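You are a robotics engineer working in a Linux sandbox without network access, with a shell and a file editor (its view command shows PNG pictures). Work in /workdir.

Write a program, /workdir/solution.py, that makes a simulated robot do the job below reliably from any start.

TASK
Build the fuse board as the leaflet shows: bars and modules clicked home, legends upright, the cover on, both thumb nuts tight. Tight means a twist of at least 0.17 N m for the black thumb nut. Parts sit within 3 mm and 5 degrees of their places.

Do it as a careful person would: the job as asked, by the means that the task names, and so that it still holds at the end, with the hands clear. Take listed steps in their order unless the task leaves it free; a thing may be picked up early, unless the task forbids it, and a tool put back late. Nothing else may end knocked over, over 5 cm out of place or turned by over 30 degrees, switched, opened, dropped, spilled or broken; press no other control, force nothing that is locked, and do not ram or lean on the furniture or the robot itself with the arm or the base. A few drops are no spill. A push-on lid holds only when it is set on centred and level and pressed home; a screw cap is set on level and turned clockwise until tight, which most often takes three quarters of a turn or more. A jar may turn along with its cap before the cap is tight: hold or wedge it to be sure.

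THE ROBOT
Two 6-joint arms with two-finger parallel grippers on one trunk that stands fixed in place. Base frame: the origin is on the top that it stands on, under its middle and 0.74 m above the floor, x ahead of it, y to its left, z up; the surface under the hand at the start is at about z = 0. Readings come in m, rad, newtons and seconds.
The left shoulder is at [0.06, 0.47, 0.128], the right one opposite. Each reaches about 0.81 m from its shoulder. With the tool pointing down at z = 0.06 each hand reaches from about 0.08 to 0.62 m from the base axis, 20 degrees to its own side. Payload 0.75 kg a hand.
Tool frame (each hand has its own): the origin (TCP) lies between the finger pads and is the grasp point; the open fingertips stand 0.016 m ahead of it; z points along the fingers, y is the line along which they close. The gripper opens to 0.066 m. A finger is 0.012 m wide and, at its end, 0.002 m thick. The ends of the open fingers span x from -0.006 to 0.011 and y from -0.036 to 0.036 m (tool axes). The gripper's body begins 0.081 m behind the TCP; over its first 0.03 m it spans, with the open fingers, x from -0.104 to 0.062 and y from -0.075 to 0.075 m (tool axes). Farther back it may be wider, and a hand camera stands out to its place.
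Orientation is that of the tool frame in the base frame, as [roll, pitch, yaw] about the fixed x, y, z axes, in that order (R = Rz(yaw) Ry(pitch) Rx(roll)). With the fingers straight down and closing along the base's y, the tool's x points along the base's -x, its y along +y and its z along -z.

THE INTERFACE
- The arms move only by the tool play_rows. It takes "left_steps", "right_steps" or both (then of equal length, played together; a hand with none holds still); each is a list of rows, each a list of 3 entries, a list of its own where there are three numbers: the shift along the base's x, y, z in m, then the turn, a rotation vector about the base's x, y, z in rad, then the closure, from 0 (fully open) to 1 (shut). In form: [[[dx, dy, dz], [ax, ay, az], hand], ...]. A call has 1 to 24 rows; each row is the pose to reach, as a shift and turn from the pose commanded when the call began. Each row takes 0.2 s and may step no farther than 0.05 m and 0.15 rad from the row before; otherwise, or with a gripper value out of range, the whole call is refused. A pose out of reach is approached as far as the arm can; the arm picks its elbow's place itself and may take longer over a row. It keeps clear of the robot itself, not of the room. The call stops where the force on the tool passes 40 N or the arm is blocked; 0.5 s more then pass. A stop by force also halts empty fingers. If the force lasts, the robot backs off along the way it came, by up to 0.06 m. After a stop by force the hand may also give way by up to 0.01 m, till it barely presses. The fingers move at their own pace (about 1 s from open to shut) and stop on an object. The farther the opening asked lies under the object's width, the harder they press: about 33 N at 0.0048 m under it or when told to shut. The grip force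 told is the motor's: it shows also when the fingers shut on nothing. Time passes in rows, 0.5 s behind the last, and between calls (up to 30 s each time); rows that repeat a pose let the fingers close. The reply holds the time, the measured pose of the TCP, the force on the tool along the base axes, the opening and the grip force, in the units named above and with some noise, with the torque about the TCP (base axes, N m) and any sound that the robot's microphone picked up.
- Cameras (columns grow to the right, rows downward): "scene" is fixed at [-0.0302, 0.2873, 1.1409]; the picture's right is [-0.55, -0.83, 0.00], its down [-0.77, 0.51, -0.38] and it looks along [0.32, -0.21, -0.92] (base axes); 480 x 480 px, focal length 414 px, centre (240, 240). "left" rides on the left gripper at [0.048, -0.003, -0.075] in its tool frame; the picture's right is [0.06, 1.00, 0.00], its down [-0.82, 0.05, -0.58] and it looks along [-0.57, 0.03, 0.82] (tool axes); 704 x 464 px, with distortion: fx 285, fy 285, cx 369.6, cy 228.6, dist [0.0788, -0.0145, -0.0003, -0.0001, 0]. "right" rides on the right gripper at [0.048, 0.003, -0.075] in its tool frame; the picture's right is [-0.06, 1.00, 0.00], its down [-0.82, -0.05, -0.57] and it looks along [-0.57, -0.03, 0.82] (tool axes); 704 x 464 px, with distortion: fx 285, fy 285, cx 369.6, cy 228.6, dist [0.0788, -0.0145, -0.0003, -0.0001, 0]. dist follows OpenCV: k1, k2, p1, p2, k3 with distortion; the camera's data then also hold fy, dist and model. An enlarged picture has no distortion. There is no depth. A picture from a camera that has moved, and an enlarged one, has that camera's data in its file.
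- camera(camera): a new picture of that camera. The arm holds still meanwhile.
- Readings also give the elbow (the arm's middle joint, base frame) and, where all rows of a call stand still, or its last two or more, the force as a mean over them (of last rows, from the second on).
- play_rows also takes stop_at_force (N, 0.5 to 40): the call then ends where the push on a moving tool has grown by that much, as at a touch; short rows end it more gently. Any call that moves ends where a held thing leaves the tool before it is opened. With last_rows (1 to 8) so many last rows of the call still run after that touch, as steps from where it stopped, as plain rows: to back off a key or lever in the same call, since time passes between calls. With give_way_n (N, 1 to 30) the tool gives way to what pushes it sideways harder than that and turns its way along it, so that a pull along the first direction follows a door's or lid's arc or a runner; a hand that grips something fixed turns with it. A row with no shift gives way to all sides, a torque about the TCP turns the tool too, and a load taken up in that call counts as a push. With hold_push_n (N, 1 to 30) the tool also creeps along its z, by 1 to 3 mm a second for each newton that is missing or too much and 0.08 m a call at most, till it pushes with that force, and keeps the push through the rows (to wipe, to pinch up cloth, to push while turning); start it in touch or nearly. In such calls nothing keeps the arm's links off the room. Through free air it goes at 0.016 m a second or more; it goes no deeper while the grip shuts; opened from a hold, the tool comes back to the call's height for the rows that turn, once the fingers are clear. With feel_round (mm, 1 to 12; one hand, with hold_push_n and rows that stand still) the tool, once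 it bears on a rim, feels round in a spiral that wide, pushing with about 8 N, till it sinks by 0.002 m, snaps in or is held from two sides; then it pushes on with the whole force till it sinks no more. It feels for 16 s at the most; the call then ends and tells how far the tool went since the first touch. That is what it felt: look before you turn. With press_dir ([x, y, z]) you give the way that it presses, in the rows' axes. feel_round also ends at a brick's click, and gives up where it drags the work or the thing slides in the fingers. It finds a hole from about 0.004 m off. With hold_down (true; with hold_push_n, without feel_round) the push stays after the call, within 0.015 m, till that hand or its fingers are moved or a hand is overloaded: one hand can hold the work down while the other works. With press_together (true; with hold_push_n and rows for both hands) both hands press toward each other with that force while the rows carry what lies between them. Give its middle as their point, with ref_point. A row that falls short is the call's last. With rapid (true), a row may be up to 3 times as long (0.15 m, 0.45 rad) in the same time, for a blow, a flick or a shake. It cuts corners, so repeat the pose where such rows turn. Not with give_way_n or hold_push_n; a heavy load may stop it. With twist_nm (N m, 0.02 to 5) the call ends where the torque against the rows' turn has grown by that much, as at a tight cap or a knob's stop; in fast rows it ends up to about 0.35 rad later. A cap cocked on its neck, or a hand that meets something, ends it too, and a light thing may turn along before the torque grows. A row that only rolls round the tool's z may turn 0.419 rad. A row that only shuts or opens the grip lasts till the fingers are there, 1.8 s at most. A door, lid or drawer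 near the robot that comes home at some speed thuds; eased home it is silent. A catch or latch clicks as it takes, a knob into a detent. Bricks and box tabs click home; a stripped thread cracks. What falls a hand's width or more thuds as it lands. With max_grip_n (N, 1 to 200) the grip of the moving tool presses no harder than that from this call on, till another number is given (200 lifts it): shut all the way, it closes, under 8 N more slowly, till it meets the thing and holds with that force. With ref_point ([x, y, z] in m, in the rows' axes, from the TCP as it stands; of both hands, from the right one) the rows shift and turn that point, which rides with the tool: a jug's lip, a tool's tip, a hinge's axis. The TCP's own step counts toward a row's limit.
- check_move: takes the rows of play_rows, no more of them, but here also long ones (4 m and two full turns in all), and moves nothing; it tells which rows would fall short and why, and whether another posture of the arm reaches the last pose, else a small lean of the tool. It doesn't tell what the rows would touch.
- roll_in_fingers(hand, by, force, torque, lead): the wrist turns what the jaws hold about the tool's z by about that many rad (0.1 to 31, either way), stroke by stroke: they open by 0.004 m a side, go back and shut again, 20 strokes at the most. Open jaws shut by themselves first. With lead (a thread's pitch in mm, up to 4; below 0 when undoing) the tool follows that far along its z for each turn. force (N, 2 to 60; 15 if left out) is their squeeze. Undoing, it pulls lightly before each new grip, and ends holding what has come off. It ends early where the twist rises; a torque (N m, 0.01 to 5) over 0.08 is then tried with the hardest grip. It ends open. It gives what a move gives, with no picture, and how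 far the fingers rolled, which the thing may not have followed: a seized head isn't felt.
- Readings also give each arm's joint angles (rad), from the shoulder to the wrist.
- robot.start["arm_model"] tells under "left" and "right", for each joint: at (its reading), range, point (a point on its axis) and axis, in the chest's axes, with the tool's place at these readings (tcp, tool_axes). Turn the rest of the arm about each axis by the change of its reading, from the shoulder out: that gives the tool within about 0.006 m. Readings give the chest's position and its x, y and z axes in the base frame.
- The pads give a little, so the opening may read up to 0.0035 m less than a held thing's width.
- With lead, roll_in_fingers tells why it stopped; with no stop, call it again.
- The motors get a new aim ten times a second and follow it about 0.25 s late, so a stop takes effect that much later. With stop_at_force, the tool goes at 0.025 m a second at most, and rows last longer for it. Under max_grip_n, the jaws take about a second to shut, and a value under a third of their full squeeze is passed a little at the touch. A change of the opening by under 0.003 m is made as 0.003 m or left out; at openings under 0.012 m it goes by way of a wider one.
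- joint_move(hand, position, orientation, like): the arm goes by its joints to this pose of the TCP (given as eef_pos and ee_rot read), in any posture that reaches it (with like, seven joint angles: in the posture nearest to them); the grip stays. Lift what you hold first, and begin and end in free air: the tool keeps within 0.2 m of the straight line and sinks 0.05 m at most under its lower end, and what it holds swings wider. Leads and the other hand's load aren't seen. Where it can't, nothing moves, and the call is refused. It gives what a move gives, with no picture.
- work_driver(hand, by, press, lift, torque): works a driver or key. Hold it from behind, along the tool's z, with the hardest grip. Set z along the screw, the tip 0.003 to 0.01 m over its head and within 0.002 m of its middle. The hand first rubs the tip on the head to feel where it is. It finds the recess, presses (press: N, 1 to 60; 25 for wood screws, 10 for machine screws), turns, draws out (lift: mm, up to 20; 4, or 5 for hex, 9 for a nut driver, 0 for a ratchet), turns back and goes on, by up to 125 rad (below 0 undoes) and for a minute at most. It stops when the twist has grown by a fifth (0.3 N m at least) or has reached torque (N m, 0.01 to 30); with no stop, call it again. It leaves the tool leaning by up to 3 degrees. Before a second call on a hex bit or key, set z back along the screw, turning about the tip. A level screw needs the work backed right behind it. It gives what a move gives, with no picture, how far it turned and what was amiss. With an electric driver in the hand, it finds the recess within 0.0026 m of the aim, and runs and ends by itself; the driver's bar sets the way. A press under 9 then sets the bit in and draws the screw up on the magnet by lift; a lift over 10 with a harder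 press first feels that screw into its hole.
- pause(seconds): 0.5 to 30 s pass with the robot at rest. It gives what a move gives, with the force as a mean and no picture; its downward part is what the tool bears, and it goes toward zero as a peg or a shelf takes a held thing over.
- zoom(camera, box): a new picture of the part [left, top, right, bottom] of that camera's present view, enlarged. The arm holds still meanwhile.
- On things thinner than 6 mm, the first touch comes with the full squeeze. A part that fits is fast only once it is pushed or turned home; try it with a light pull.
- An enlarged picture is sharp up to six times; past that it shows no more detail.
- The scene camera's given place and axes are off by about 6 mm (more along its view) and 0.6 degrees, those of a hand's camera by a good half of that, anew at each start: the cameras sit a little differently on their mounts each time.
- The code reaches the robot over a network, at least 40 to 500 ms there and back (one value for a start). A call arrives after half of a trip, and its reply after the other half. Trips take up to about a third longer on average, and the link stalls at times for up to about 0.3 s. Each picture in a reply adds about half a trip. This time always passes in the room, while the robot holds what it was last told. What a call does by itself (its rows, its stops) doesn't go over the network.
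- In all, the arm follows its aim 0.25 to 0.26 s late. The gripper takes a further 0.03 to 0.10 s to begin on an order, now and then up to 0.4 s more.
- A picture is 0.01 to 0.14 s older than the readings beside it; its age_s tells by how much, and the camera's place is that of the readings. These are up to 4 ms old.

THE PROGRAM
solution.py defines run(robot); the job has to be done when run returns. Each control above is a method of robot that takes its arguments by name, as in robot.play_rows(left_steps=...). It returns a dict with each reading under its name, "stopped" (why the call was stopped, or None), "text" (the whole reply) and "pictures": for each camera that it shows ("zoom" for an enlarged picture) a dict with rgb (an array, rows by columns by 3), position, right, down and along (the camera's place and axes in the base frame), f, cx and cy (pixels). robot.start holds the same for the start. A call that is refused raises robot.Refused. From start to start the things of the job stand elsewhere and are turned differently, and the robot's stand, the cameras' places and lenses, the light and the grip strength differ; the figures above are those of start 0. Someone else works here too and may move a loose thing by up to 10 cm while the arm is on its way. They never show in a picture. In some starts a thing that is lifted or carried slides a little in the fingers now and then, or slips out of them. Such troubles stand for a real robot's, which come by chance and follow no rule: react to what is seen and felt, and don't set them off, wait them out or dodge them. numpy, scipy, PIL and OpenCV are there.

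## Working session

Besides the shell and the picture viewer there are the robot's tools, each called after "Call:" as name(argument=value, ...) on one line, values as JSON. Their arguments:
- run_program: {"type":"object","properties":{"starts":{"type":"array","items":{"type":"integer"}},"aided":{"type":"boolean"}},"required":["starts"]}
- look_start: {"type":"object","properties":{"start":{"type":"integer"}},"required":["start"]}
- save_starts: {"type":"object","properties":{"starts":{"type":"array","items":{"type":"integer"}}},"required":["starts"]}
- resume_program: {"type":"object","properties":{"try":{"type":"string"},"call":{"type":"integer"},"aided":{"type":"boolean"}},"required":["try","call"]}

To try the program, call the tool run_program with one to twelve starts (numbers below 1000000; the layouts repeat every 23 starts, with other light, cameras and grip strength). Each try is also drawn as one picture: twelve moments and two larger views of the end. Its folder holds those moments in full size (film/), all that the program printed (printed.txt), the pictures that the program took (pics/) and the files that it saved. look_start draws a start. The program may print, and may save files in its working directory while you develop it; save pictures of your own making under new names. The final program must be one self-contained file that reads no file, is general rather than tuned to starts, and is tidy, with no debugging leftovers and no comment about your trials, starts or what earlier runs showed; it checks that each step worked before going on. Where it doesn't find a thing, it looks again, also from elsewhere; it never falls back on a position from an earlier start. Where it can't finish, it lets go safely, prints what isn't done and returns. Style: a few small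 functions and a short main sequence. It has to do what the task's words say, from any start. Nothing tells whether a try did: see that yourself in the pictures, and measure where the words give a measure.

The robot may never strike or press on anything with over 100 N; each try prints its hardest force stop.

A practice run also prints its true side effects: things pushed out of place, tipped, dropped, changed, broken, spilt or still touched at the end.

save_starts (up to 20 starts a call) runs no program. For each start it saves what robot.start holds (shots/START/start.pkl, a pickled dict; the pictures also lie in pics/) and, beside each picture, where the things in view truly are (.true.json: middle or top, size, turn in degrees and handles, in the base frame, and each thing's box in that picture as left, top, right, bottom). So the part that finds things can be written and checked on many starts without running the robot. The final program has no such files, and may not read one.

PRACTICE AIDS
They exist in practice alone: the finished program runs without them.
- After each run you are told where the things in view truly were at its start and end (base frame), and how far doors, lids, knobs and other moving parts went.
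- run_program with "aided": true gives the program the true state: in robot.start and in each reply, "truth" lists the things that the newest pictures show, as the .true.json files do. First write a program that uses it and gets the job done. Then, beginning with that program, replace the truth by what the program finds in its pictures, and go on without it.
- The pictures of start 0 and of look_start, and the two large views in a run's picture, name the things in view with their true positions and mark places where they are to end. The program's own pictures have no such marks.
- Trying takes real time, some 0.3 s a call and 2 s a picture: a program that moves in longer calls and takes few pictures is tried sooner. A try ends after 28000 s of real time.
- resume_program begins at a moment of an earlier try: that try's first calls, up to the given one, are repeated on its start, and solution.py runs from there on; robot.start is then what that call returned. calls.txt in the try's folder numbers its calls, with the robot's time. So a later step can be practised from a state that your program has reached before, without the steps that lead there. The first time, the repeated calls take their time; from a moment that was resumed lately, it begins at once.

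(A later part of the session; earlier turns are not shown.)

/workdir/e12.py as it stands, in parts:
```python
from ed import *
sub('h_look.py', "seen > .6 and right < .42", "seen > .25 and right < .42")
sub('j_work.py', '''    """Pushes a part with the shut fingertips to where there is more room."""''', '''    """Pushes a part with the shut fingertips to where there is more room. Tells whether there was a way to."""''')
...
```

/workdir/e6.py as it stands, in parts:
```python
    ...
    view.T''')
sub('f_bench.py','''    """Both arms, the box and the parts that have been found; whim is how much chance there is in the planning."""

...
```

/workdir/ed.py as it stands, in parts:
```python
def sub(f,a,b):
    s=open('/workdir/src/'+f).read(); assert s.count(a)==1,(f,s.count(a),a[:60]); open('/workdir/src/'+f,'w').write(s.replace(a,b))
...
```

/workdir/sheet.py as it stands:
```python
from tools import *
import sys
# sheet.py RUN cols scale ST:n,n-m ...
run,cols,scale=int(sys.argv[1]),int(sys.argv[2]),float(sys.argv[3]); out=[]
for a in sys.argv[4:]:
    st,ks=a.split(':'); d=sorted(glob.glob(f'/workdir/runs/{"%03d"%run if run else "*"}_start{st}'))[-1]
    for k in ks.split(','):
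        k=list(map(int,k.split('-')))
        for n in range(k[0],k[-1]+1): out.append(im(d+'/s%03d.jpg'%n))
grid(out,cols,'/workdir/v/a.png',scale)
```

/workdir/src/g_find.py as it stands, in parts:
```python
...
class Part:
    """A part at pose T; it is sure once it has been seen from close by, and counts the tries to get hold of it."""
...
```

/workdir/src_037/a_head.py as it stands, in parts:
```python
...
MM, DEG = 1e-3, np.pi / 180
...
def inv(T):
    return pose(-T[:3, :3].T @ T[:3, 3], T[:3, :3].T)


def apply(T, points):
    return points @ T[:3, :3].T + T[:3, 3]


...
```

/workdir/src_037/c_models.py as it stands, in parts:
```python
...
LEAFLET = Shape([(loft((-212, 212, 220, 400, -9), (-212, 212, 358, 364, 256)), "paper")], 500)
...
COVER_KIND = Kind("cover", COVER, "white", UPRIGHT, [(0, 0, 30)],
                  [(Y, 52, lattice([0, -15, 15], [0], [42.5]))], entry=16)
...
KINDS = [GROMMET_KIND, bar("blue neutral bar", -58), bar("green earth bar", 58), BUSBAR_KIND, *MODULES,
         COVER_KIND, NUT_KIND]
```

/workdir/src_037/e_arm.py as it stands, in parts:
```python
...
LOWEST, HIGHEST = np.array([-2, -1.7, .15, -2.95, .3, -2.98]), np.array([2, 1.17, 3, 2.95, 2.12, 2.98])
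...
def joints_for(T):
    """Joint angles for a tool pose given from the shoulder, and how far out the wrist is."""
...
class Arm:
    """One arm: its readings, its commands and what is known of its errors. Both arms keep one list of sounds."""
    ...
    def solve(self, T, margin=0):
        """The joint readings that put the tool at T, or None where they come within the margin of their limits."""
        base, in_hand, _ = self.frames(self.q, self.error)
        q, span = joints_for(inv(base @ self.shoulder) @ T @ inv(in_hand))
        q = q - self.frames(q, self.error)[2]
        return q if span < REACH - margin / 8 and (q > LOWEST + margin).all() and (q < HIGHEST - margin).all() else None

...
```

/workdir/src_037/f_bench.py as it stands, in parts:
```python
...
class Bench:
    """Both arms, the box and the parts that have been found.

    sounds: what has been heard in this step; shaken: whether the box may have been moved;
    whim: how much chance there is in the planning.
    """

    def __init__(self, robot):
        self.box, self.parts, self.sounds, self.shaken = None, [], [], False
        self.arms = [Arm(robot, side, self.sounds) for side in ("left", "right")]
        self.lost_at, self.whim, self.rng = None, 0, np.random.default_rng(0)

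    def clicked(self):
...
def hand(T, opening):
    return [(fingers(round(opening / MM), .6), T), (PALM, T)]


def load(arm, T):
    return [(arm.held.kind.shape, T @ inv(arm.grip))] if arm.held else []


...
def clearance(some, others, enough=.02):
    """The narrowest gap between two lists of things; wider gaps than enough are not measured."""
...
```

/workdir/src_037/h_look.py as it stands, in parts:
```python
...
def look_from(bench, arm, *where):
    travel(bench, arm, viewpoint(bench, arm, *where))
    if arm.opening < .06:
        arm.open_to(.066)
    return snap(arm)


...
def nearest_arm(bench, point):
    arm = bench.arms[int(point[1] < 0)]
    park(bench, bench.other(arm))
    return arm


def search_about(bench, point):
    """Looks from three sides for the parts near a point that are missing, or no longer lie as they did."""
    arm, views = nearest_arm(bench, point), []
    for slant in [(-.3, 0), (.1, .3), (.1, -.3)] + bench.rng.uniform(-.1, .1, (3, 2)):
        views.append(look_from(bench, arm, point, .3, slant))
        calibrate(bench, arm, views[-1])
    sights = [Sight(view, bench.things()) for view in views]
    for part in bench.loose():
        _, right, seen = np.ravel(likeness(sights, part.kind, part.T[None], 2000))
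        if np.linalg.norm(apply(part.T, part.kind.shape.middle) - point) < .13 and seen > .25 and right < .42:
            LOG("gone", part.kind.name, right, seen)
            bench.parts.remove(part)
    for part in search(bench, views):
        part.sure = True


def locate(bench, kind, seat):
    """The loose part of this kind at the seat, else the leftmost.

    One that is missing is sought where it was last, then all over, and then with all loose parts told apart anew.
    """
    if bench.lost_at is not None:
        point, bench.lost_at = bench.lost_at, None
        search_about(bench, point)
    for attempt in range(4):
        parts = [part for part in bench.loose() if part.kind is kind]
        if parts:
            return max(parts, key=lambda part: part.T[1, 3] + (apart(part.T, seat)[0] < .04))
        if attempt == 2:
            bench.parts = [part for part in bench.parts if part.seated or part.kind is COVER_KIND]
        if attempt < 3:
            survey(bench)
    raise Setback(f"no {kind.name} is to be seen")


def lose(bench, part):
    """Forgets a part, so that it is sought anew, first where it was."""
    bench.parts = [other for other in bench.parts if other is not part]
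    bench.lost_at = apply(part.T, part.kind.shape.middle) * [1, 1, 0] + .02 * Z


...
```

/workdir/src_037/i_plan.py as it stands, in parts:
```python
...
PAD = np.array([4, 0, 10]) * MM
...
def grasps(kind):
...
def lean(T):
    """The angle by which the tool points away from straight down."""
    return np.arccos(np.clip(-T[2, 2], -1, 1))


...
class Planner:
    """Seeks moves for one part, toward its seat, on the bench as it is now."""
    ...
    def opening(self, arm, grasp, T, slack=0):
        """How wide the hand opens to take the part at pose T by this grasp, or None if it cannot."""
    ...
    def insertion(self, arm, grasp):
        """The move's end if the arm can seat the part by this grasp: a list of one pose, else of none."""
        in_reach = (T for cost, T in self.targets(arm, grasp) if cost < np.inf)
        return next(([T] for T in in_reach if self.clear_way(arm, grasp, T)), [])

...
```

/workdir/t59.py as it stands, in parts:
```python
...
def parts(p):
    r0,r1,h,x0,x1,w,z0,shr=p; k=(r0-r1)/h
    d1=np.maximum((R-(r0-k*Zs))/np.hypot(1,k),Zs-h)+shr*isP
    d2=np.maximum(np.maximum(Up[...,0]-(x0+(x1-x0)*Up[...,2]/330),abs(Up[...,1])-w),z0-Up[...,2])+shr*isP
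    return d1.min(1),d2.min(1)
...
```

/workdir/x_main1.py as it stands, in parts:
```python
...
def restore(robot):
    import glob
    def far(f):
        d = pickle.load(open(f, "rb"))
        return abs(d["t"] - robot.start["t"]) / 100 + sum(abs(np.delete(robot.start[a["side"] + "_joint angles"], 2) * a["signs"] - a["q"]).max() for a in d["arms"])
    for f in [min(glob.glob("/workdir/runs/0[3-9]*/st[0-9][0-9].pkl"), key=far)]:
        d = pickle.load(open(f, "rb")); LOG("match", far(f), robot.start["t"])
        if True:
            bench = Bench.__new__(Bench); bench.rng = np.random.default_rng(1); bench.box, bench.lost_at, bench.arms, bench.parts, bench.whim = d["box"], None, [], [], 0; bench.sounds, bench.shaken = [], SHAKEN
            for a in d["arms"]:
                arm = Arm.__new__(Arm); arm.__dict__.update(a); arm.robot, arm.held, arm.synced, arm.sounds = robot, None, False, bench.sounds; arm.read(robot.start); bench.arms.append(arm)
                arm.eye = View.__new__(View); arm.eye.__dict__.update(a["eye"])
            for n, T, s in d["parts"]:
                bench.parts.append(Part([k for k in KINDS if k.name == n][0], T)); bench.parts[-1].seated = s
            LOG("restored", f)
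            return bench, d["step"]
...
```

```bash
cd /workdir && export OMP_NUM_THREADS=1 && python - <<'E'
from ed import *
sub('f_bench.py',"self.lost_at, self.whim","self.lost, self.whim")
sub('f_bench.py','''    sounds: what has been heard in this step; shaken: whether the box may have been moved;
    whim: how much chance there is in the planning.''','''    sounds: what has been heard in this step; shaken: whether the box may have been moved;
    lost: the part that is to be sought anew; whim: how much chance there is in the planning.''')
sub('h_look.py','''def search_about(bench, point):
    """Looks from three sides for the parts near a point that are missing, or no longer lie as they did."""
    arm, views = nearest_arm(bench, point), []
''','''def search_about(bench, lost):
    """Looks from three sides, where a lost part last was, for parts that are missing or no longer lie as they did."""
    point = apply(lost.T, lost.kind.shape.middle) * [1, 1, 0] + .02 * Z
    arm, views = nearest_arm(bench, point), []
''')
sub('h_look.py',"look_from(bench, arm, point, .3, slant)","look_from(bench, arm, point, max(.3, 2.4 * lost.kind.shape.radius), slant)")
sub('h_look.py','''    if bench.lost_at is not None:
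        point, bench.lost_at = bench.lost_at, None
        search_about(bench, point)
''','''    if bench.lost:
        lost, bench.lost = bench.lost, None
        search_about(bench, lost)
''')
sub('h_look.py','''    bench.parts = [other for other in bench.parts if other is not part]
    bench.lost_at = apply(part.T, part.kind.shape.middle) * [1, 1, 0] + .02 * Z
''','''    bench.parts, bench.lost = [other for other in bench.parts if other is not part], part
''')
E
sed -i 's/bench.lost_at/bench.lost/g' x_main1.py x_drop.py; grep -n "lost_at" mock.py *.py | grep -v "^final\|^solution\|x_todo" | cut -c1-120
./build.sh x_dev.py x_main1.py x_drop.py
cat > dropq.txt <<'E'
go 60 110 40 5
go -30 150 -30 5
go 10 60 70 10
go 0 15 5 0
go 40 190 10 5
go -50 70 15 5
E
grep -B4 -A5 "REPLY.*pop" runs/031_start101/log.txt runs/023_start47/log.txt | cut -d/ -f3- | cut -c9-130
```

```text
e1.py:59:sub('f_bench.py','self.lost_at, self.rng = None, np.random.default_rng(0)','self.lost_at, self.whim, self.rng =
e6.py:28:        self.lost_at, self.whim, self.rng = None, 0, np.random.default_rng(0)
e6.py:38:        self.lost_at, self.whim, self.rng = None, 0, np.random.default_rng(0)
2303 solution.py
  298 c122 peck [0.81 0.75 1.8] [0.66 0.79 1.8 0.04 -0.05 -0.13] [-1.3 3.5 10.3]
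  301 c123 REPLY play_rows None snap 
  301 c123 force [1.0 -0.20 18.6]
  302 c124 pushed 12 [0.05 0.57 1.9 0.02 -0.20 -0.35] True
  302 c125 REPLY play_rows None pop 
  304 c126 REPLY play_rows None snap 
  305 c127 ===== 5 green earth bar 577
  311 c129 #53 box 0.52 [-0.03 -0.35 -0.03 -0.35 0.06 0.06 0.52 0.52 -0.63 -0.06 -0.43 0.14]
  311 c129 left [85.2 -29.5 -11.4]
  311 c129 pick green earth bar left 30.0 [0.00 4.0 12.0] [0.50 -0.87 0.00] 0.03

  712 c328 pushed 16 [0.05 0.57 3.8 0.31 -0.13 0.75] False
  714 c329 force [-0.10 -2.4 28.2]
  715 c330 REPLY play_rows stopped in row 1 (right hand): the force on the tool passed its limit at 40 N (the readings are
  715 c330 SETBACK the right arm fell short: stopped in row 1 (right hand): the force on the tool passed its limit at 40 N
  720 c334 REPLY play_rows None pop 
  720 c334 set down [136.0 44.0 0.00] 13.1
  725 c335 #110 load purple breaker 0.39 [-0.48 0.33 -0.28 -0.57 -1.0 0.35]
  725 c335 #111 load purple breaker 0.40 [-0.48 0.34 -0.27 -0.57 -1.0 0.35]
  728 c337 down [-0.21 -0.61 2.1 -0.18 0.02 -0.16]
  732 c340 pick purple breaker left 0.00 [3.5 0.00 57.5] [0.00 0.00 -1.0] 0.06
```

Call:
resume_program(try="036_start105", call=566, aided=true)

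```text
start 105: the program ran to its end; ended at 1022 s after 55 calls; force stops 0; side effects: none; picture: runs/044_start105/film.png
truly, at the start (base frame, m): slide-in grommet middle [0.435, 0.395, 0.021], turned 147.0 degrees; slide-in grommet middle [0.432, 0.442, 0.021], turned -9.0 degrees; slide-in grommet middle [0.522, 0.34, 0.019], turned 149.0 degrees; slide-in grommet middle [0.448, 0.231, 0.021], turned 23.0 degrees; orange busbar middle [0.402, -0.413, 0.021], turned 174.0 degrees; fuse board cover middle [0.305, 0.345, 0.033], turned -90.0 degrees; blue neutral bar middle [0.485, 0.046, 0.016], turned 73.0 degrees; green earth bar middle [0.432, 0.013, 0.016], turned -95.0 degrees; red main switch middle [0.245, -0.155, 0.047], turned -90.0 degrees; white trip switch middle [0.37, -0.155, 0.047], turned -90.0 degrees; black breaker middle [0.37, -0.318, 0.047], turned -90.0 degrees; purple breaker middle [0.245, -0.22, 0.047], turned -90.0 degrees; purple breaker middle [0.37, -0.367, 0.047], turned -90.0 degrees; yellow breaker middle [0.245, -0.318, 0.047], turned -90.0 degrees; blue breaker middle [0.37, -0.269, 0.047], turned -90.0 degrees; blue breaker middle [0.245, -0.367, 0.047], turned -90.0 degrees
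truly, at the end (base frame, m): slide-in grommet middle [0.399, 0.072, 0.026], turned 90.0 degrees; slide-in grommet middle [0.398, 0.132, 0.026], turned -89.0 degrees; slide-in grommet middle [0.399, 0.012, 0.026], turned 90.0 degrees; orange busbar middle [0.263, 0.041, 0.025], turned -89.0 degrees; fuse board cover middle [0.305, 0.04, 0.063], turned -89.0 degrees; blue neutral bar middle [0.366, 0.099, 0.025], turned 90.0 degrees; green earth bar middle [0.367, -0.017, 0.025], turned -89.0 degrees; red main switch middle [0.305, 0.13, 0.058], turned -89.0 degrees; white trip switch middle [0.305, 0.094, 0.058], turned -89.0 degrees; black breaker middle [0.305, 0.068, 0.058], turned -89.0 degrees; purple breaker middle [0.306, 0.05, 0.058], turned -89.0 degrees; purple breaker middle [0.306, 0.032, 0.058], turned -89.0 degrees; yellow breaker middle [0.306, 0.014, 0.058], turned -89.0 degrees; blue breaker middle [0.306, -0.004, 0.058], turned -89.0 degrees; blue breaker middle [0.306, -0.023, 0.058], turned -89.0 degrees; green breaker middle [0.306, -0.04, 0.058], turned -89.0 degrees
+ 106
```

Call:
resume_program(try="036_start105", call=566, aided=true)

```text
start 105: the program ran to its end; ended at 1025 s after 52 calls; force stops 0; side effects: none; picture: runs/045_start105/film.png
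truly, at the start (base frame, m): slide-in grommet middle [0.435, 0.395, 0.021], turned 147.0 degrees; slide-in grommet middle [0.432, 0.442, 0.021], turned -9.0 degrees; slide-in grommet middle [0.522, 0.34, 0.019], turned 149.0 degrees; slide-in grommet middle [0.448, 0.231, 0.021], turned 23.0 degrees; orange busbar middle [0.402, -0.413, 0.021], turned 174.0 degrees; fuse board cover middle [0.305, 0.345, 0.033], turned -90.0 degrees; blue neutral bar middle [0.485, 0.046, 0.016], turned 73.0 degrees; green earth bar middle [0.432, 0.013, 0.016], turned -95.0 degrees; red main switch middle [0.245, -0.155, 0.047], turned -90.0 degrees; white trip switch middle [0.37, -0.155, 0.047], turned -90.0 degrees; black breaker middle [0.37, -0.318, 0.047], turned -90.0 degrees; purple breaker middle [0.245, -0.22, 0.047], turned -90.0 degrees; purple breaker middle [0.37, -0.367, 0.047], turned -90.0 degrees; yellow breaker middle [0.245, -0.318, 0.047], turned -90.0 degrees; blue breaker middle [0.37, -0.269, 0.047], turned -90.0 degrees; blue breaker middle [0.245, -0.367, 0.047], turned -90.0 degrees
truly, at the end (base frame, m): slide-in grommet middle [0.399, 0.072, 0.026], turned 90.0 degrees; slide-in grommet middle [0.398, 0.132, 0.026], turned -89.0 degrees; slide-in grommet middle [0.399, 0.012, 0.026], turned 90.0 degrees; orange busbar middle [0.263, 0.041, 0.025], turned -89.0 degrees; fuse board cover middle [0.305, 0.043, 0.063], turned -89.0 degrees; blue neutral bar middle [0.366, 0.099, 0.025], turned 90.0 degrees; green earth bar middle [0.367, -0.017, 0.025], turned -89.0 degrees; red main switch middle [0.305, 0.131, 0.058], turned -89.0 degrees; white trip switch middle [0.305, 0.095, 0.058], turned -90.0 degrees; black breaker middle [0.305, 0.068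, 0.058], turned -89.0 degrees; purple breaker middle [0.305, 0.05, 0.058], turned -89.0 degrees; purple breaker middle [0.306, 0.032, 0.058], turned -89.0 degrees; yellow breaker middle [0.306, 0.014, 0.058], turned -89.0 degrees; blue breaker middle [0.306, -0.004, 0.058], turned -89.0 degrees; blue breaker middle [0.306, -0.022, 0.058], turned -89.0 degrees; green breaker middle [0.306, -0.04, 0.058], turned -89.0 degrees
+ 117
```

Call:
resume_program(try="036_start105", call=566, aided=true)

```text
start 105: the program ran to its end; ended at 1012 s after 49 calls; force stops 0; side effects: none; picture: runs/046_start105/film.png
truly, at the start (base frame, m): slide-in grommet middle [0.435, 0.395, 0.021], turned 147.0 degrees; slide-in grommet middle [0.432, 0.442, 0.021], turned -9.0 degrees; slide-in grommet middle [0.522, 0.34, 0.019], turned 149.0 degrees; slide-in grommet middle [0.448, 0.231, 0.021], turned 23.0 degrees; orange busbar middle [0.402, -0.413, 0.021], turned 174.0 degrees; fuse board cover middle [0.305, 0.345, 0.033], turned -90.0 degrees; blue neutral bar middle [0.485, 0.046, 0.016], turned 73.0 degrees; green earth bar middle [0.432, 0.013, 0.016], turned -95.0 degrees; red main switch middle [0.245, -0.155, 0.047], turned -90.0 degrees; white trip switch middle [0.37, -0.155, 0.047], turned -90.0 degrees; black breaker middle [0.37, -0.318, 0.047], turned -90.0 degrees; purple breaker middle [0.245, -0.22, 0.047], turned -90.0 degrees; purple breaker middle [0.37, -0.367, 0.047], turned -90.0 degrees; yellow breaker middle [0.245, -0.318, 0.047], turned -90.0 degrees; blue breaker middle [0.37, -0.269, 0.047], turned -90.0 degrees; blue breaker middle [0.245, -0.367, 0.047], turned -90.0 degrees
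truly, at the end (base frame, m): slide-in grommet middle [0.399, 0.072, 0.026], turned 90.0 degrees; slide-in grommet middle [0.398, 0.132, 0.026], turned -89.0 degrees; slide-in grommet middle [0.399, 0.012, 0.026], turned 90.0 degrees; orange busbar middle [0.263, 0.041, 0.025], turned -89.0 degrees; fuse board cover middle [0.305, 0.042, 0.063], turned -89.0 degrees; blue neutral bar middle [0.366, 0.099, 0.025], turned 90.0 degrees; green earth bar middle [0.367, -0.017, 0.025], turned -89.0 degrees; red main switch middle [0.305, 0.13, 0.058], turned -89.0 degrees; white trip switch middle [0.305, 0.095, 0.058], turned -90.0 degrees; black breaker middle [0.305, 0.068, 0.058], turned -89.0 degrees; purple breaker middle [0.306, 0.05, 0.058], turned -89.0 degrees; purple breaker middle [0.306, 0.032, 0.058], turned -89.0 degrees; yellow breaker middle [0.306, 0.014, 0.058], turned -89.0 degrees; blue breaker middle [0.306, -0.004, 0.058], turned -89.0 degrees; blue breaker middle [0.306, -0.022, 0.058], turned -89.0 degrees; green breaker middle [0.306, -0.04, 0.058], turned -89.0 degrees
+ 104
```

```bash
cd /workdir; for r in 044 045 046; do echo == $r; sed -n '/dropped/,$p' runs/${r}_start105/log.txt | grep -v " cal " | cut -c1-150 | head -40; done
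```

```text
== 044
  960 c12 dropped 60.0 110.0 40.0 5.0 0.00
  966 c16 #3 box 0.25 [-0.99 -1.9 -0.99 -1.9 -0.11 -0.12 1.1 1.1 1.0 0.37 1.4 0.77]
  973 c19 => cover [354.5 144.0 51.4] [-0.01 0.46 0.89] 0.45 22952.1 0.94
  973 c19 #6 search
  973 c19 pick cover left 27.6 [0.00 0.00 42.5] [0.00 0.00 -1.0] 0.07
  981 c20 #7 part cover 0.44 0.94 [-0.67 -1.4 0.48 64.0 52.9 159.5]
  981 c20 SETBACK the cover lies otherwise than it seemed
  986 c23 #8 box 0.50 [0.08 -1.5 0.07 -1.5 -1.2 -1.2 1.0 1.0 0.27 0.27 0.20 0.19]
  986 c23 pick cover left 27.4 [0.00 0.00 42.5] [0.00 0.00 -1.0] 0.07
  990 c24 #9 part cover 0.45 0.95 [0.48 -1.1 -0.64 0.16 0.27 -0.09]
  993 c26 #10 part cover 0.43 0.92 [-1.0 1.3 -0.82 -0.88 0.07 -0.31]
  995 c27 at grasp [0.14 1.2 -0.70 0.32 -0.07 0.18]
  997 c28 width 52.2 52.0
 1002 c30 #11 load cover 0.45 [-1.4 1.1 -0.57 -1.6 0.52 -0.08]
 1002 c30 #12 load cover 0.45 [-1.6 1.1 -0.55 -1.5 0.57 -0.08]
 1004 c31 #13 load cover 0.38 [-1.8 -0.41 1.7 1.5 -0.27 0.22]
 1004 c31 #14 load cover 0.41 [-5.8 -0.20 2.2 1.4 0.66 -0.18]
 1006 c32 above [0.33 0.99 -5.9 0.75 0.48 -0.11]
 1008 c33 peck [1.6 0.69 -13.6] [0.39 1.3 -13.6 0.24 -0.13 -0.14] [4.4 -7.7 -5.3]
 1011 c35 force [-1.6 2.5 11.3]
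 1012 c36 pushed 10 [0.49 0.64 -0.59 -0.10 0.13 -0.11]
 1015 c39 #15 part cover 0.56 0.97 [-0.38 0.92 -0.92 -0.45 -0.26 0.50]
 1015 c39 left [-0.49 1.1 -0.92]
 1015 c39 left [-0.49 1.1 -0.92]
 1015 c39 END TRUE [0.305, 0.04, 0.063] yaw -89.0 tilt 0 [0.039, 0.086]
== 045
  960 c12 dropped -30.0 150.0 -30.0 5.0 0.00
  968 c16 #3 box 0.38 [-0.94 -1.8 -0.94 -1.8 0.27 0.27 1.5 1.5 0.15 0.09 0.87 0.81]
  979 c20 => cover [271.7 180.7 51.9] [0.01 0.46 0.89] 0.38 24483.7 0.96
  979 c20 #6 search
  979 c20 pick cover left 27.6 [0.00 0.00 42.5] [0.00 0.00 -1.0] 0.07
  987 c21 #7 part cover 0.43 0.95 [0.68 -1.00 0.35 0.16 -0.60 -0.22]
  990 c23 #8 part cover 0.46 0.93 [0.65 0.83 1.7 -0.14 -0.70 -0.14]
  993 c24 at grasp [-0.35 -1.6 0.50 -0.09 -0.09 -0.13]
  994 c25 width 52.2 52.0
  999 c27 #9 load cover 0.46 [1.9 -0.10 0.15 0.01 -0.27 -0.21]
 1001 c28 #10 load cover 0.41 [-4.2 -0.26 2.1 1.6 0.27 -0.06]
 1001 c28 #11 load cover 0.43 [-4.6 -0.26 2.1 1.6 0.41 -0.10]
 1003 c29 above [-1.4 -0.81 -6.3 0.43 0.66 0.11]
 1004 c30 peck [1.1 0.70 -6.8] [0.39 -0.83 -6.8 -0.68 -0.17 0.13] [4.8 -8.5 -1.7]
 1010 c32 rubbed [0.54 0.07 -13.1] [5.3 -10.8 -4.6]
 1014 c34 force [4.8 -7.8 3.3]
 1014 c35 pushed 10 [-0.72 -0.90 -0.29 -0.43 0.22 0.16]
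 1018 c38 #12 part cover 0.57 0.96 [-0.61 3.1 -1.1 -0.64 -0.14 0.25]
 1018 c38 left [-0.67 3.4 -1.1]
 1018 c38 left [-0.67 3.4 -1.1]
 1018 c38 END TRUE [0.305, 0.043, 0.063] yaw -89.0 tilt 0 [0.039, 0.086]
== 046
  961 c12 dropped 10.0 60.0 70.0 10.0 0.00
  966 c16 #3 box 0.22 [-0.60 -1.5 -0.60 -1.5 -0.66 -0.66 0.61 0.61 0.47 0.17 0.57 0.28]
  973 c19 => cover [312.4 103.0 68.6] [-0.07 -0.29 0.96] 0.45 21228.8 0.96
  973 c19 #6 search
  973 c19 pick cover left 17.1 [0.00 0.00 42.5] [0.00 0.00 -1.0] 0.07
  979 c20 #7 part cover 0.45 0.98 [-1.0 -1.2 1.3 0.18 -0.03 -0.12]
  982 c22 #8 part cover 0.41 0.97 [0.41 -0.18 -0.08 0.03 0.05 -0.05]
  985 c23 at grasp [-0.13 0.15 0.02 -0.06 -0.16 0.05]
  986 c24 width 52.2 52.0
  992 c26 #9 load cover 0.44 [1.0 0.63 -2.4 -0.92 0.34 -0.05]
  992 c26 #10 load cover 0.44 [1.2 0.63 -2.4 -0.92 0.31 -0.05]
  994 c27 #11 load cover 0.42 [-3.7 -0.25 1.9 1.5 0.24 -0.04]
  994 c27 #12 load cover 0.43 [-5.4 -0.16 2.1 1.5 0.57 -0.16]
  996 c28 above [0.00 -0.06 -7.3 0.70 0.38 0.22]
  997 c29 peck [0.82 0.71 -9.0] [0.21 -0.47 -9.0 -0.36 -0.18 0.21] [5.5 -8.8 -3.1]
 1001 c31 force [1.0 -2.5 14.1]
 1002 c32 pushed 10 [0.54 -0.06 -0.99 0.04 -0.09 0.07]
 1005 c35 #13 part cover 0.57 0.97 [-0.51 3.2 -0.77 -0.53 -0.24 0.32]
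 1005 c35 left [-0.61 3.4 -0.77]
 1005 c35 left [-0.61 3.4 -0.77]
 1005 c35 END TRUE [0.305, 0.042, 0.063] yaw -89.0 tilt 0 [0.039, 0.086]
```

```bash
cd /workdir && cat dropq.txt; cat > dropq.txt <<'E'
go 0 15 5 0
go 40 190 10 5
go -60 70 15 5
go 70 20 -15 5
go 20 130 100 10
go -5 -12 -3 -20
E
```

```text
go 0 15 5 0
go 40 190 10 5
go -50 70 15 5
```

Call:
resume_program(try="036_start105", call=566, aided=true)

```text
start 105: the program ran to its end; ended at 1014 s after 49 calls; force stops 0; side effects: none; picture: runs/047_start105/film.png
truly, at the start (base frame, m): slide-in grommet middle [0.435, 0.395, 0.021], turned 147.0 degrees; slide-in grommet middle [0.432, 0.442, 0.021], turned -9.0 degrees; slide-in grommet middle [0.522, 0.34, 0.019], turned 149.0 degrees; slide-in grommet middle [0.448, 0.231, 0.021], turned 23.0 degrees; orange busbar middle [0.402, -0.413, 0.021], turned 174.0 degrees; fuse board cover middle [0.305, 0.345, 0.033], turned -90.0 degrees; blue neutral bar middle [0.485, 0.046, 0.016], turned 73.0 degrees; green earth bar middle [0.432, 0.013, 0.016], turned -95.0 degrees; red main switch middle [0.245, -0.155, 0.047], turned -90.0 degrees; white trip switch middle [0.37, -0.155, 0.047], turned -90.0 degrees; black breaker middle [0.37, -0.318, 0.047], turned -90.0 degrees; purple breaker middle [0.245, -0.22, 0.047], turned -90.0 degrees; purple breaker middle [0.37, -0.367, 0.047], turned -90.0 degrees; yellow breaker middle [0.245, -0.318, 0.047], turned -90.0 degrees; blue breaker middle [0.37, -0.269, 0.047], turned -90.0 degrees; blue breaker middle [0.245, -0.367, 0.047], turned -90.0 degrees
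truly, at the end (base frame, m): slide-in grommet middle [0.399, 0.072, 0.026], turned 90.0 degrees; slide-in grommet middle [0.398, 0.132, 0.026], turned -89.0 degrees; slide-in grommet middle [0.399, 0.012, 0.026], turned 90.0 degrees; orange busbar middle [0.263, 0.041, 0.025], turned -89.0 degrees; fuse board cover middle [0.305, 0.042, 0.063], turned -89.0 degrees; blue neutral bar middle [0.366, 0.099, 0.025], turned 90.0 degrees; green earth bar middle [0.367, -0.017, 0.025], turned -89.0 degrees; red main switch middle [0.305, 0.13, 0.058], turned -89.0 degrees; white trip switch middle [0.305, 0.095, 0.058], turned -89.0 degrees; black breaker middle [0.305, 0.068, 0.058], turned -89.0 degrees; purple breaker middle [0.306, 0.05, 0.058], turned -89.0 degrees; purple breaker middle [0.306, 0.032, 0.058], turned -89.0 degrees; yellow breaker middle [0.306, 0.014, 0.058], turned -89.0 degrees; blue breaker middle [0.306, -0.004, 0.058], turned -89.0 degrees; blue breaker middle [0.306, -0.022, 0.058], turned -89.0 degrees; green breaker middle [0.306, -0.04, 0.058], turned -89.0 degrees
+ 103
```

Call:
resume_program(try="036_start105", call=566, aided=true)

```text
start 105: the program ran to its end; ended at 1019 s after 50 calls; force stops 0; side effects: none; picture: runs/048_start105/film.png
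truly, at the start (base frame, m): slide-in grommet middle [0.435, 0.395, 0.021], turned 147.0 degrees; slide-in grommet middle [0.432, 0.442, 0.021], turned -9.0 degrees; slide-in grommet middle [0.522, 0.34, 0.019], turned 149.0 degrees; slide-in grommet middle [0.448, 0.231, 0.021], turned 23.0 degrees; orange busbar middle [0.402, -0.413, 0.021], turned 174.0 degrees; fuse board cover middle [0.305, 0.345, 0.033], turned -90.0 degrees; blue neutral bar middle [0.485, 0.046, 0.016], turned 73.0 degrees; green earth bar middle [0.432, 0.013, 0.016], turned -95.0 degrees; red main switch middle [0.245, -0.155, 0.047], turned -90.0 degrees; white trip switch middle [0.37, -0.155, 0.047], turned -90.0 degrees; black breaker middle [0.37, -0.318, 0.047], turned -90.0 degrees; purple breaker middle [0.245, -0.22, 0.047], turned -90.0 degrees; purple breaker middle [0.37, -0.367, 0.047], turned -90.0 degrees; yellow breaker middle [0.245, -0.318, 0.047], turned -90.0 degrees; blue breaker middle [0.37, -0.269, 0.047], turned -90.0 degrees; blue breaker middle [0.245, -0.367, 0.047], turned -90.0 degrees
truly, at the end (base frame, m): slide-in grommet middle [0.399, 0.072, 0.026], turned 90.0 degrees; slide-in grommet middle [0.398, 0.132, 0.026], turned -89.0 degrees; slide-in grommet middle [0.399, 0.012, 0.026], turned 90.0 degrees; orange busbar middle [0.263, 0.041, 0.025], turned -89.0 degrees; fuse board cover middle [0.306, 0.039, 0.063], turned -90.0 degrees; blue neutral bar middle [0.366, 0.099, 0.025], turned 90.0 degrees; green earth bar middle [0.367, -0.017, 0.025], turned -89.0 degrees; red main switch middle [0.305, 0.13, 0.058], turned -89.0 degrees; white trip switch middle [0.305, 0.094, 0.058], turned -89.0 degrees; black breaker middle [0.305, 0.068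, 0.058], turned -89.0 degrees; purple breaker middle [0.306, 0.05, 0.058], turned -89.0 degrees; purple breaker middle [0.306, 0.032, 0.058], turned -89.0 degrees; yellow breaker middle [0.306, 0.014, 0.058], turned -89.0 degrees; blue breaker middle [0.306, -0.004, 0.058], turned -89.0 degrees; blue breaker middle [0.306, -0.023, 0.058], turned -89.0 degrees; green breaker middle [0.306, -0.04, 0.058], turned -89.0 degrees
+ 104
```

Call:
resume_program(try="036_start105", call=566, aided=true)

```text
start 105: the program ran to its end; ended at 1018 s after 50 calls; force stops 0; side effects: none; picture: runs/049_start105/film.png
truly, at the start (base frame, m): slide-in grommet middle [0.435, 0.395, 0.021], turned 147.0 degrees; slide-in grommet middle [0.432, 0.442, 0.021], turned -9.0 degrees; slide-in grommet middle [0.522, 0.34, 0.019], turned 149.0 degrees; slide-in grommet middle [0.448, 0.231, 0.021], turned 23.0 degrees; orange busbar middle [0.402, -0.413, 0.021], turned 174.0 degrees; fuse board cover middle [0.305, 0.345, 0.033], turned -90.0 degrees; blue neutral bar middle [0.485, 0.046, 0.016], turned 73.0 degrees; green earth bar middle [0.432, 0.013, 0.016], turned -95.0 degrees; red main switch middle [0.245, -0.155, 0.047], turned -90.0 degrees; white trip switch middle [0.37, -0.155, 0.047], turned -90.0 degrees; black breaker middle [0.37, -0.318, 0.047], turned -90.0 degrees; purple breaker middle [0.245, -0.22, 0.047], turned -90.0 degrees; purple breaker middle [0.37, -0.367, 0.047], turned -90.0 degrees; yellow breaker middle [0.245, -0.318, 0.047], turned -90.0 degrees; blue breaker middle [0.37, -0.269, 0.047], turned -90.0 degrees; blue breaker middle [0.245, -0.367, 0.047], turned -90.0 degrees
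truly, at the end (base frame, m): slide-in grommet middle [0.399, 0.072, 0.026], turned 90.0 degrees; slide-in grommet middle [0.398, 0.132, 0.026], turned -89.0 degrees; slide-in grommet middle [0.399, 0.012, 0.026], turned 90.0 degrees; orange busbar middle [0.263, 0.041, 0.025], turned -89.0 degrees; fuse board cover middle [0.305, 0.042, 0.063], turned -89.0 degrees; blue neutral bar middle [0.366, 0.099, 0.025], turned 90.0 degrees; green earth bar middle [0.367, -0.017, 0.025], turned -89.0 degrees; red main switch middle [0.305, 0.13, 0.058], turned -89.0 degrees; white trip switch middle [0.305, 0.095, 0.058], turned -89.0 degrees; black breaker middle [0.305, 0.068, 0.058], turned -89.0 degrees; purple breaker middle [0.306, 0.05, 0.058], turned -89.0 degrees; purple breaker middle [0.306, 0.032, 0.058], turned -89.0 degrees; yellow breaker middle [0.306, 0.014, 0.058], turned -89.0 degrees; blue breaker middle [0.306, -0.004, 0.058], turned -89.0 degrees; blue breaker middle [0.306, -0.023, 0.058], turned -89.0 degrees; green breaker middle [0.306, -0.04, 0.058], turned -89.0 degrees
+ 121
```

Call:
resume_program(try="036_start105", call=566, aided=true)

```text
start 105: the program ran to its end; ended at 3744 s after 1145 calls; force stops 1, the hardest at 40 N; side effects: none; picture: runs/050_start105/film.png
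truly, at the start (base frame, m): slide-in grommet middle [0.435, 0.395, 0.021], turned 147.0 degrees; slide-in grommet middle [0.432, 0.442, 0.021], turned -9.0 degrees; slide-in grommet middle [0.522, 0.34, 0.019], turned 149.0 degrees; slide-in grommet middle [0.448, 0.231, 0.021], turned 23.0 degrees; orange busbar middle [0.402, -0.413, 0.021], turned 174.0 degrees; fuse board cover middle [0.305, 0.345, 0.033], turned -90.0 degrees; blue neutral bar middle [0.485, 0.046, 0.016], turned 73.0 degrees; green earth bar middle [0.432, 0.013, 0.016], turned -95.0 degrees; red main switch middle [0.245, -0.155, 0.047], turned -90.0 degrees; white trip switch middle [0.37, -0.155, 0.047], turned -90.0 degrees; black breaker middle [0.37, -0.318, 0.047], turned -90.0 degrees; purple breaker middle [0.245, -0.22, 0.047], turned -90.0 degrees; purple breaker middle [0.37, -0.367, 0.047], turned -90.0 degrees; yellow breaker middle [0.245, -0.318, 0.047], turned -90.0 degrees; blue breaker middle [0.37, -0.269, 0.047], turned -90.0 degrees; blue breaker middle [0.245, -0.367, 0.047], turned -90.0 degrees
truly, at the end (base frame, m): slide-in grommet middle [0.4, 0.069, 0.026], turned 89.0 degrees; slide-in grommet middle [0.4, 0.128, 0.026], turned -92.0 degrees; slide-in grommet middle [0.4, 0.009, 0.026], turned 90.0 degrees; slide-in grommet middle [0.401, -0.051, 0.026], turned -90.0 degrees; orange busbar middle [0.264, 0.039, 0.025], turned -90.0 degrees; fuse board cover middle [0.365, 0.023, 0.071], turned -99.0 degrees; blue neutral bar middle [0.368, 0.097, 0.025], turned 90.0 degrees; green earth bar middle [0.368, -0.019, 0.025], turned -90.0 degrees; red main switch middle [0.307, 0.128, 0.058], turned -90.0 degrees; white trip switch middle [0.307, 0.092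, 0.058], turned -90.0 degrees; black breaker middle [0.307, 0.066, 0.058], turned -90.0 degrees; purple breaker middle [0.307, 0.048, 0.058], turned -90.0 degrees; purple breaker middle [0.307, 0.03, 0.058], turned -90.0 degrees; yellow breaker middle [0.307, 0.012, 0.058], turned -90.0 degrees; blue breaker middle [0.307, -0.006, 0.058], turned -90.0 degrees; blue breaker middle [0.307, -0.024, 0.058], turned -90.0 degrees
<run_path>.Setback: the cover cannot be got into a grip that seats it
 3902
```

Call:
resume_program(try="036_start105", call=566, aided=true)

```text
start 105: the program ran to its end; ended at 1016 s after 50 calls; force stops 0; side effects: none; picture: runs/051_start105/film.png
truly, at the start (base frame, m): slide-in grommet middle [0.435, 0.395, 0.021], turned 147.0 degrees; slide-in grommet middle [0.432, 0.442, 0.021], turned -9.0 degrees; slide-in grommet middle [0.522, 0.34, 0.019], turned 149.0 degrees; slide-in grommet middle [0.448, 0.231, 0.021], turned 23.0 degrees; orange busbar middle [0.402, -0.413, 0.021], turned 174.0 degrees; fuse board cover middle [0.305, 0.345, 0.033], turned -90.0 degrees; blue neutral bar middle [0.485, 0.046, 0.016], turned 73.0 degrees; green earth bar middle [0.432, 0.013, 0.016], turned -95.0 degrees; red main switch middle [0.245, -0.155, 0.047], turned -90.0 degrees; white trip switch middle [0.37, -0.155, 0.047], turned -90.0 degrees; black breaker middle [0.37, -0.318, 0.047], turned -90.0 degrees; purple breaker middle [0.245, -0.22, 0.047], turned -90.0 degrees; purple breaker middle [0.37, -0.367, 0.047], turned -90.0 degrees; yellow breaker middle [0.245, -0.318, 0.047], turned -90.0 degrees; blue breaker middle [0.37, -0.269, 0.047], turned -90.0 degrees; blue breaker middle [0.245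, -0.367, 0.047], turned -90.0 degrees
truly, at the end (base frame, m): slide-in grommet middle [0.399, 0.072, 0.026], turned 90.0 degrees; slide-in grommet middle [0.398, 0.132, 0.026], turned -89.0 degrees; slide-in grommet middle [0.399, 0.012, 0.026], turned 90.0 degrees; orange busbar middle [0.263, 0.041, 0.025], turned -89.0 degrees; fuse board cover middle [0.305, 0.042, 0.063], turned -89.0 degrees; blue neutral bar middle [0.366, 0.099, 0.025], turned 90.0 degrees; green earth bar middle [0.367, -0.017, 0.025], turned -89.0 degrees; red main switch middle [0.305, 0.13, 0.058], turned -89.0 degrees; white trip switch middle [0.305, 0.094, 0.058], turned -89.0 degrees; black breaker middle [0.305, 0.068, 0.058], turned -89.0 degrees; purple breaker middle [0.306, 0.05, 0.058], turned -89.0 degrees; purple breaker middle [0.306, 0.032, 0.058], turned -89.0 degrees; yellow breaker middle [0.306, 0.014, 0.058], turned -89.0 degrees; blue breaker middle [0.306, -0.004, 0.058], turned -89.0 degrees; blue breaker middle [0.306, -0.023, 0.058], turned -89.0 degrees; green breaker middle [0.306, -0.04, 0.058], turned -89.0 degrees
+ 121
```

Call:
resume_program(try="036_start105", call=566, aided=true)

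```text
start 105: the program ran to its end; ended at 1016 s after 50 calls; force stops 0; side effects: none; picture: runs/052_start105/film.png
truly, at the start (base frame, m): slide-in grommet middle [0.435, 0.395, 0.021], turned 147.0 degrees; slide-in grommet middle [0.432, 0.442, 0.021], turned -9.0 degrees; slide-in grommet middle [0.522, 0.34, 0.019], turned 149.0 degrees; slide-in grommet middle [0.448, 0.231, 0.021], turned 23.0 degrees; orange busbar middle [0.402, -0.413, 0.021], turned 174.0 degrees; fuse board cover middle [0.305, 0.345, 0.033], turned -90.0 degrees; blue neutral bar middle [0.485, 0.046, 0.016], turned 73.0 degrees; green earth bar middle [0.432, 0.013, 0.016], turned -95.0 degrees; red main switch middle [0.245, -0.155, 0.047], turned -90.0 degrees; white trip switch middle [0.37, -0.155, 0.047], turned -90.0 degrees; black breaker middle [0.37, -0.318, 0.047], turned -90.0 degrees; purple breaker middle [0.245, -0.22, 0.047], turned -90.0 degrees; purple breaker middle [0.37, -0.367, 0.047], turned -90.0 degrees; yellow breaker middle [0.245, -0.318, 0.047], turned -90.0 degrees; blue breaker middle [0.37, -0.269, 0.047], turned -90.0 degrees; blue breaker middle [0.245, -0.367, 0.047], turned -90.0 degrees
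truly, at the end (base frame, m): slide-in grommet middle [0.399, 0.072, 0.026], turned 90.0 degrees; slide-in grommet middle [0.398, 0.132, 0.026], turned -89.0 degrees; slide-in grommet middle [0.399, 0.012, 0.026], turned 90.0 degrees; orange busbar middle [0.263, 0.041, 0.025], turned -89.0 degrees; fuse board cover middle [0.306, 0.039, 0.063], turned -89.0 degrees; blue neutral bar middle [0.366, 0.099, 0.025], turned 90.0 degrees; green earth bar middle [0.367, -0.017, 0.025], turned -89.0 degrees; red main switch middle [0.305, 0.13, 0.058], turned -89.0 degrees; white trip switch middle [0.305, 0.094, 0.058], turned -89.0 degrees; black breaker middle [0.305, 0.068, 0.058], turned -89.0 degrees; purple breaker middle [0.306, 0.05, 0.058], turned -89.0 degrees; purple breaker middle [0.306, 0.032, 0.058], turned -89.0 degrees; yellow breaker middle [0.306, 0.014, 0.058], turned -89.0 degrees; blue breaker middle [0.306, -0.004, 0.058], turned -89.0 degrees; blue breaker middle [0.306, -0.023, 0.058], turned -89.0 degrees; green breaker middle [0.306, -0.04, 0.058], turned -89.0 degrees
+ 122
```

```bash
cd /workdir; for r in 047 048 049 050 051 052; do echo == $r; sed -n '/dropped/,$p' runs/${r}_start105/log.txt | grep -E "dropped|=>|SETBACK|END|box|pick|part cover|Error" | cut -c1-130 | head -24; done
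```

```text
== 047
  960 c12 dropped 0.00 15.0 5.0 0.00 0.00
  968 c16 #3 box 0.13 [0.14 -0.61 0.10 -0.66 0.03 0.03 1.1 1.1 -3.8 -2.6 1.1 2.3]
  975 c19 => cover [299.4 56.0 55.2] [0.01 0.00 1.00] 0.50 17389.9 0.97
  975 c19 pick cover left 0.00 [0.00 0.00 42.5] [0.00 0.00 -1.0] 0.07
  983 c20 #7 part cover 0.47 0.95 [0.23 -0.24 0.13 -0.37 -0.36 0.30]
  986 c22 #8 part cover 0.45 0.94 [-0.39 0.13 0.01 -0.50 -0.45 -0.36]
 1007 c35 #13 part cover 0.58 0.97 [-0.56 3.2 -0.77 -0.52 -0.19 0.21]
 1007 c35 END TRUE [0.305, 0.042, 0.063] yaw -89.0 tilt 0 [0.039, 0.086]
== 048
  959 c12 dropped 40.0 190.0 10.0 5.0 0.00
  966 c16 #3 box 0.39 [-1.1 -1.8 -1.1 -1.8 -0.99 -0.99 0.01 0.00 0.28 -0.70 0.75 -0.22]
  976 c19 => cover [343.1 220.3 52.5] [0.33 -0.00 0.95] 0.42 26849.6 0.98
  976 c19 pick cover left 19.1 [0.00 0.00 42.5] [0.00 0.00 -1.0] 0.07
  987 c21 #7 part cover 0.45 0.95 [-0.24 2.0 -0.92 -0.54 0.08 -0.34]
  990 c23 #8 part cover 0.43 0.96 [-0.38 2.0 -2.0 -0.46 -0.16 -0.10]
 1012 c36 #12 part cover 0.56 0.97 [0.70 -0.36 -1.1 -0.19 0.26 -0.33]
 1012 c36 END TRUE [0.306, 0.039, 0.063] yaw -90.0 tilt 0 [0.039, 0.086]
== 049
  960 c12 dropped -60.0 70.0 15.0 5.0 0.00
  967 c16 #3 box 0.27 [-0.36 -1.4 -0.37 -1.4 -0.66 -0.67 0.86 0.86 2.1 2.5 0.43 0.81]
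  975 c19 => cover [245.7 108.4 55.4] [0.22 0.27 0.94] 0.50 23917.7 0.97
  975 c19 pick cover left 20.4 [0.00 0.00 42.5] [0.00 0.00 -1.0] 0.07
  986 c21 #7 part cover 0.45 0.96 [-0.30 0.52 -1.5 -0.33 0.46 -1.2]
  989 c23 #8 part cover 0.43 0.95 [-0.00 0.53 -0.58 -0.09 0.00 0.11]
 1011 c36 #13 part cover 0.57 0.96 [-0.70 2.1 -0.77 -0.19 -0.11 0.09]
 1011 c36 END TRUE [0.305, 0.042, 0.063] yaw -89.0 tilt 0 [0.039, 0.086]
== 050
  960 c12 dropped 70.0 20.0 -15.0 5.0 0.00
  968 c16 #3 box 0.15 [-1.1 -2.4 -1.1 -2.4 -0.77 -0.78 1.2 1.2 1.1 -0.58 2.9 1.2]
  976 c19 => cover [362.3 38.9 52.5] [0.01 -0.47 0.88] 0.48 23036.8 0.94
  988 c21 #7 part cover 0.51 0.93 [-0.61 -0.24 0.74 0.34 0.12 0.10]
 1010 c32 => cover [360.8 32.9 53.0] [0.00 -0.47 0.88] 0.45 23061.3 0.93
 1029 c34 #11 part cover 0.56 0.95 [-1.8 -0.90 -2.1 0.05 0.80 -0.69]
 1055 c46 => cover [353.0 20.5 52.9] [-0.00 -0.47 0.89] 0.45 22210.1 0.93
 1071 c49 #15 part cover 0.61 0.95 [-1.6 -1.8 -1.1 -0.04 0.70 -0.40]
 1094 c60 => cover [352.0 20.2 53.9] [0.01 -0.47 0.88] 0.39 21804.9 0.93
 1118 c63 #19 part cover 0.70 0.96 [-0.42 -0.99 -2.9 0.82 0.33 -0.36]
 1140 c74 => cover [349.2 23.7 52.9] [-0.01 -0.47 0.88] 0.40 22312.7 0.92
 1179 c77 #23 part cover 0.54 0.99 [-3.0 0.42 0.49 0.01 0.50 0.48]
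 1203 c88 => cover [350.3 23.2 52.9] [0.00 -0.47 0.88] 0.51 22819.6 0.95
 1238 c91 #27 part cover 0.53 1.00 [0.27 0.05 -1.6 -0.36 0.39 -1.4]
 1262 c102 => cover [350.3 23.2 53.3] [0.01 -0.47 0.88] 0.48 23197.8 0.96
 1287 c105 #31 part cover 0.53 0.99 [0.91 -0.03 -2.3 -0.33 0.41 -1.8]
 1310 c116 => cover [350.5 23.6 51.3] [-0.00 -0.46 0.89] 0.47 22699.5 0.95
 1350 c119 #35 part cover 0.52 0.99 [-0.08 -0.08 -0.96 -2.3 1.7 -4.8]
 1360 c126 SETBACK the cover cannot be got into a grip that seats it
 1370 c130 #36 box 0.13 [2.2 0.71 2.2 0.70 -0.66 -0.67 1.5 1.5 1.8 0.37 1.6 0.18]
 1378 c133 => cover [350.0 23.5 53.1] [-0.00 -0.47 0.88] 0.47 22677.7 0.95
 1413 c136 #40 part cover 0.53 1.00 [-0.33 0.05 -1.4 -0.36 0.45 -0.82]
 1436 c147 => cover [350.4 23.5 51.9] [0.00 -0.46 0.89] 0.52 22986.5 0.96
 1471 c150 #44 part cover 0.54 1.00 [0.75 -0.04 -0.38 -0.09 0.39 -0.87]
== 051
  962 c12 dropped 20.0 130.0 100.0 10.0 0.00
  967 c16 #3 box 0.34 [0.33 -0.93 0.32 -0.94 -0.23 -0.23 1.6 1.6 -0.17 -0.32 1.3 1.2]
  975 c19 => cover [316.4 168.2 51.6] [0.01 -0.46 0.89] 0.41 24561.5 0.97
  975 c19 pick cover left 27.6 [0.00 0.00 42.5] [0.00 0.00 -1.0] 0.07
  982 c20 #7 part cover 0.47 0.98 [0.39 -2.2 0.71 -0.09 0.15 -0.20]
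  985 c22 #8 part cover 0.42 0.97 [-0.36 -0.43 -0.68 0.06 -0.02 0.17]
 1010 c36 #12 part cover 0.55 0.97 [-0.41 3.4 -0.98 -0.81 -0.16 0.33]
 1010 c36 END TRUE [0.305, 0.042, 0.063] yaw -89.0 tilt 0 [0.039, 0.086]
== 052
  961 c12 dropped -5.0 -12.0 -3.0 -20.0 0.00
  968 c16 #3 box 0.12 [0.75 -1.4 0.71 -1.4 5.6 5.5 8.6 8.5 -4.6 1.0 -0.37 5.3]
  975 c19 => cover [296.9 28.2 58.4] [-0.05 0.02 1.00] 0.39 16618.9 0.98
  975 c19 pick cover left 0.00 [0.00 0.00 42.5] [0.00 0.00 -1.0] 0.07
  986 c21 #7 part cover 0.47 0.95 [-0.19 1.3 0.34 2.3 -0.84 -0.45]
  989 c23 #8 part cover 0.45 0.94 [0.18 1.5 0.32 2.2 -1.5 0.64]
 1010 c36 #13 part cover 0.58 0.96 [0.65 1.1 -0.71 -0.38 0.15 -0.54]
 1010 c36 END TRUE [0.306, 0.039, 0.063] yaw -89.0 tilt 0 [0.039, 0.086]
```

```bash
cd /workdir && export OMP_NUM_THREADS=1 && cat > t102.py <<'E'
from t100 import *
import t100
def bench_of(f):
    d=pickle.load(open(f,'rb')); b=Bench.__new__(Bench); b.rng=np.random.default_rng(1); b.box,b.lost,b.arms,b.parts,b.whim,b.sounds=d['box'],None,[],[],0,[]
    for a in d['arms']:
        arm=Arm.__new__(Arm); arm.__dict__.update(a); arm.held=None; b.arms.append(arm)
    for n,T,s in d['parts']:
        b.parts.append(Part([k for k in KINDS if k.name==n][0],T)); b.parts[-1].seated=s
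    return b
if __name__=='__main__':
    b=bench_of('runs/036_start105/st17.pkl'); part=[p for p in b.parts if p.kind is COVER_KIND][0]
    part.T=[T for k,T in pickle.load(open('runs/050_start105/s006.pkl','rb'))['things'] if k=='cover'][0]
    print(part.T.round(2)); P=Planner(b,part,b.box@COVER_KIND.seats[0])
    for g in grasps(COVER_KIND):
        T=part.T@g.G
        if lean(T)<50*DEG and abs(apply(g.G,PAD)[0])<1e-3:
            tips,palm=hand(T,.066)
            print(round(lean(T)/DEG),g.G[:3,1].round(),[a.solve(T,.08) is not None for a in b.arms],[a.solve(T,0) is not None for a in b.arms],[round(clearance([x],[(LEAFLET,b.box)],.1)/MM) for x in (tips,palm)],[bool(P.opening(a,g,part.T)) for a in b.arms], [bool(P.insertion(a,g)) for a in b.arms], joints_for(inv(b.arms[0].shoulder)@T)[0].round(2))
    print(LOWEST,HIGHEST)
E
python t102.py; python sheet.py 50 3 .6 105:4-7,35,36
```

```text
[[-0.19  0.87  0.46  0.36]
 [-0.98 -0.17 -0.08  0.04]
 [ 0.01 -0.47  0.88  0.05]
 [ 0.    0.    0.    1.  ]]
28 [0. 1. 0.] [False, False] [False, False] [97, 80] [False, False] [True, False] [-0.83  1.14  0.2  -0.35  2.17  0.79]
28 [-0. -1. -0.] [False, False] [False, False] [96, 78] [False, False] [True, False] [-0.82  1.14  0.2  -0.35  2.18 -2.34]
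[-2.   -1.7   0.15 -2.95  0.3  -2.98] [2.   1.17 3.   2.95 2.12 2.98]
```

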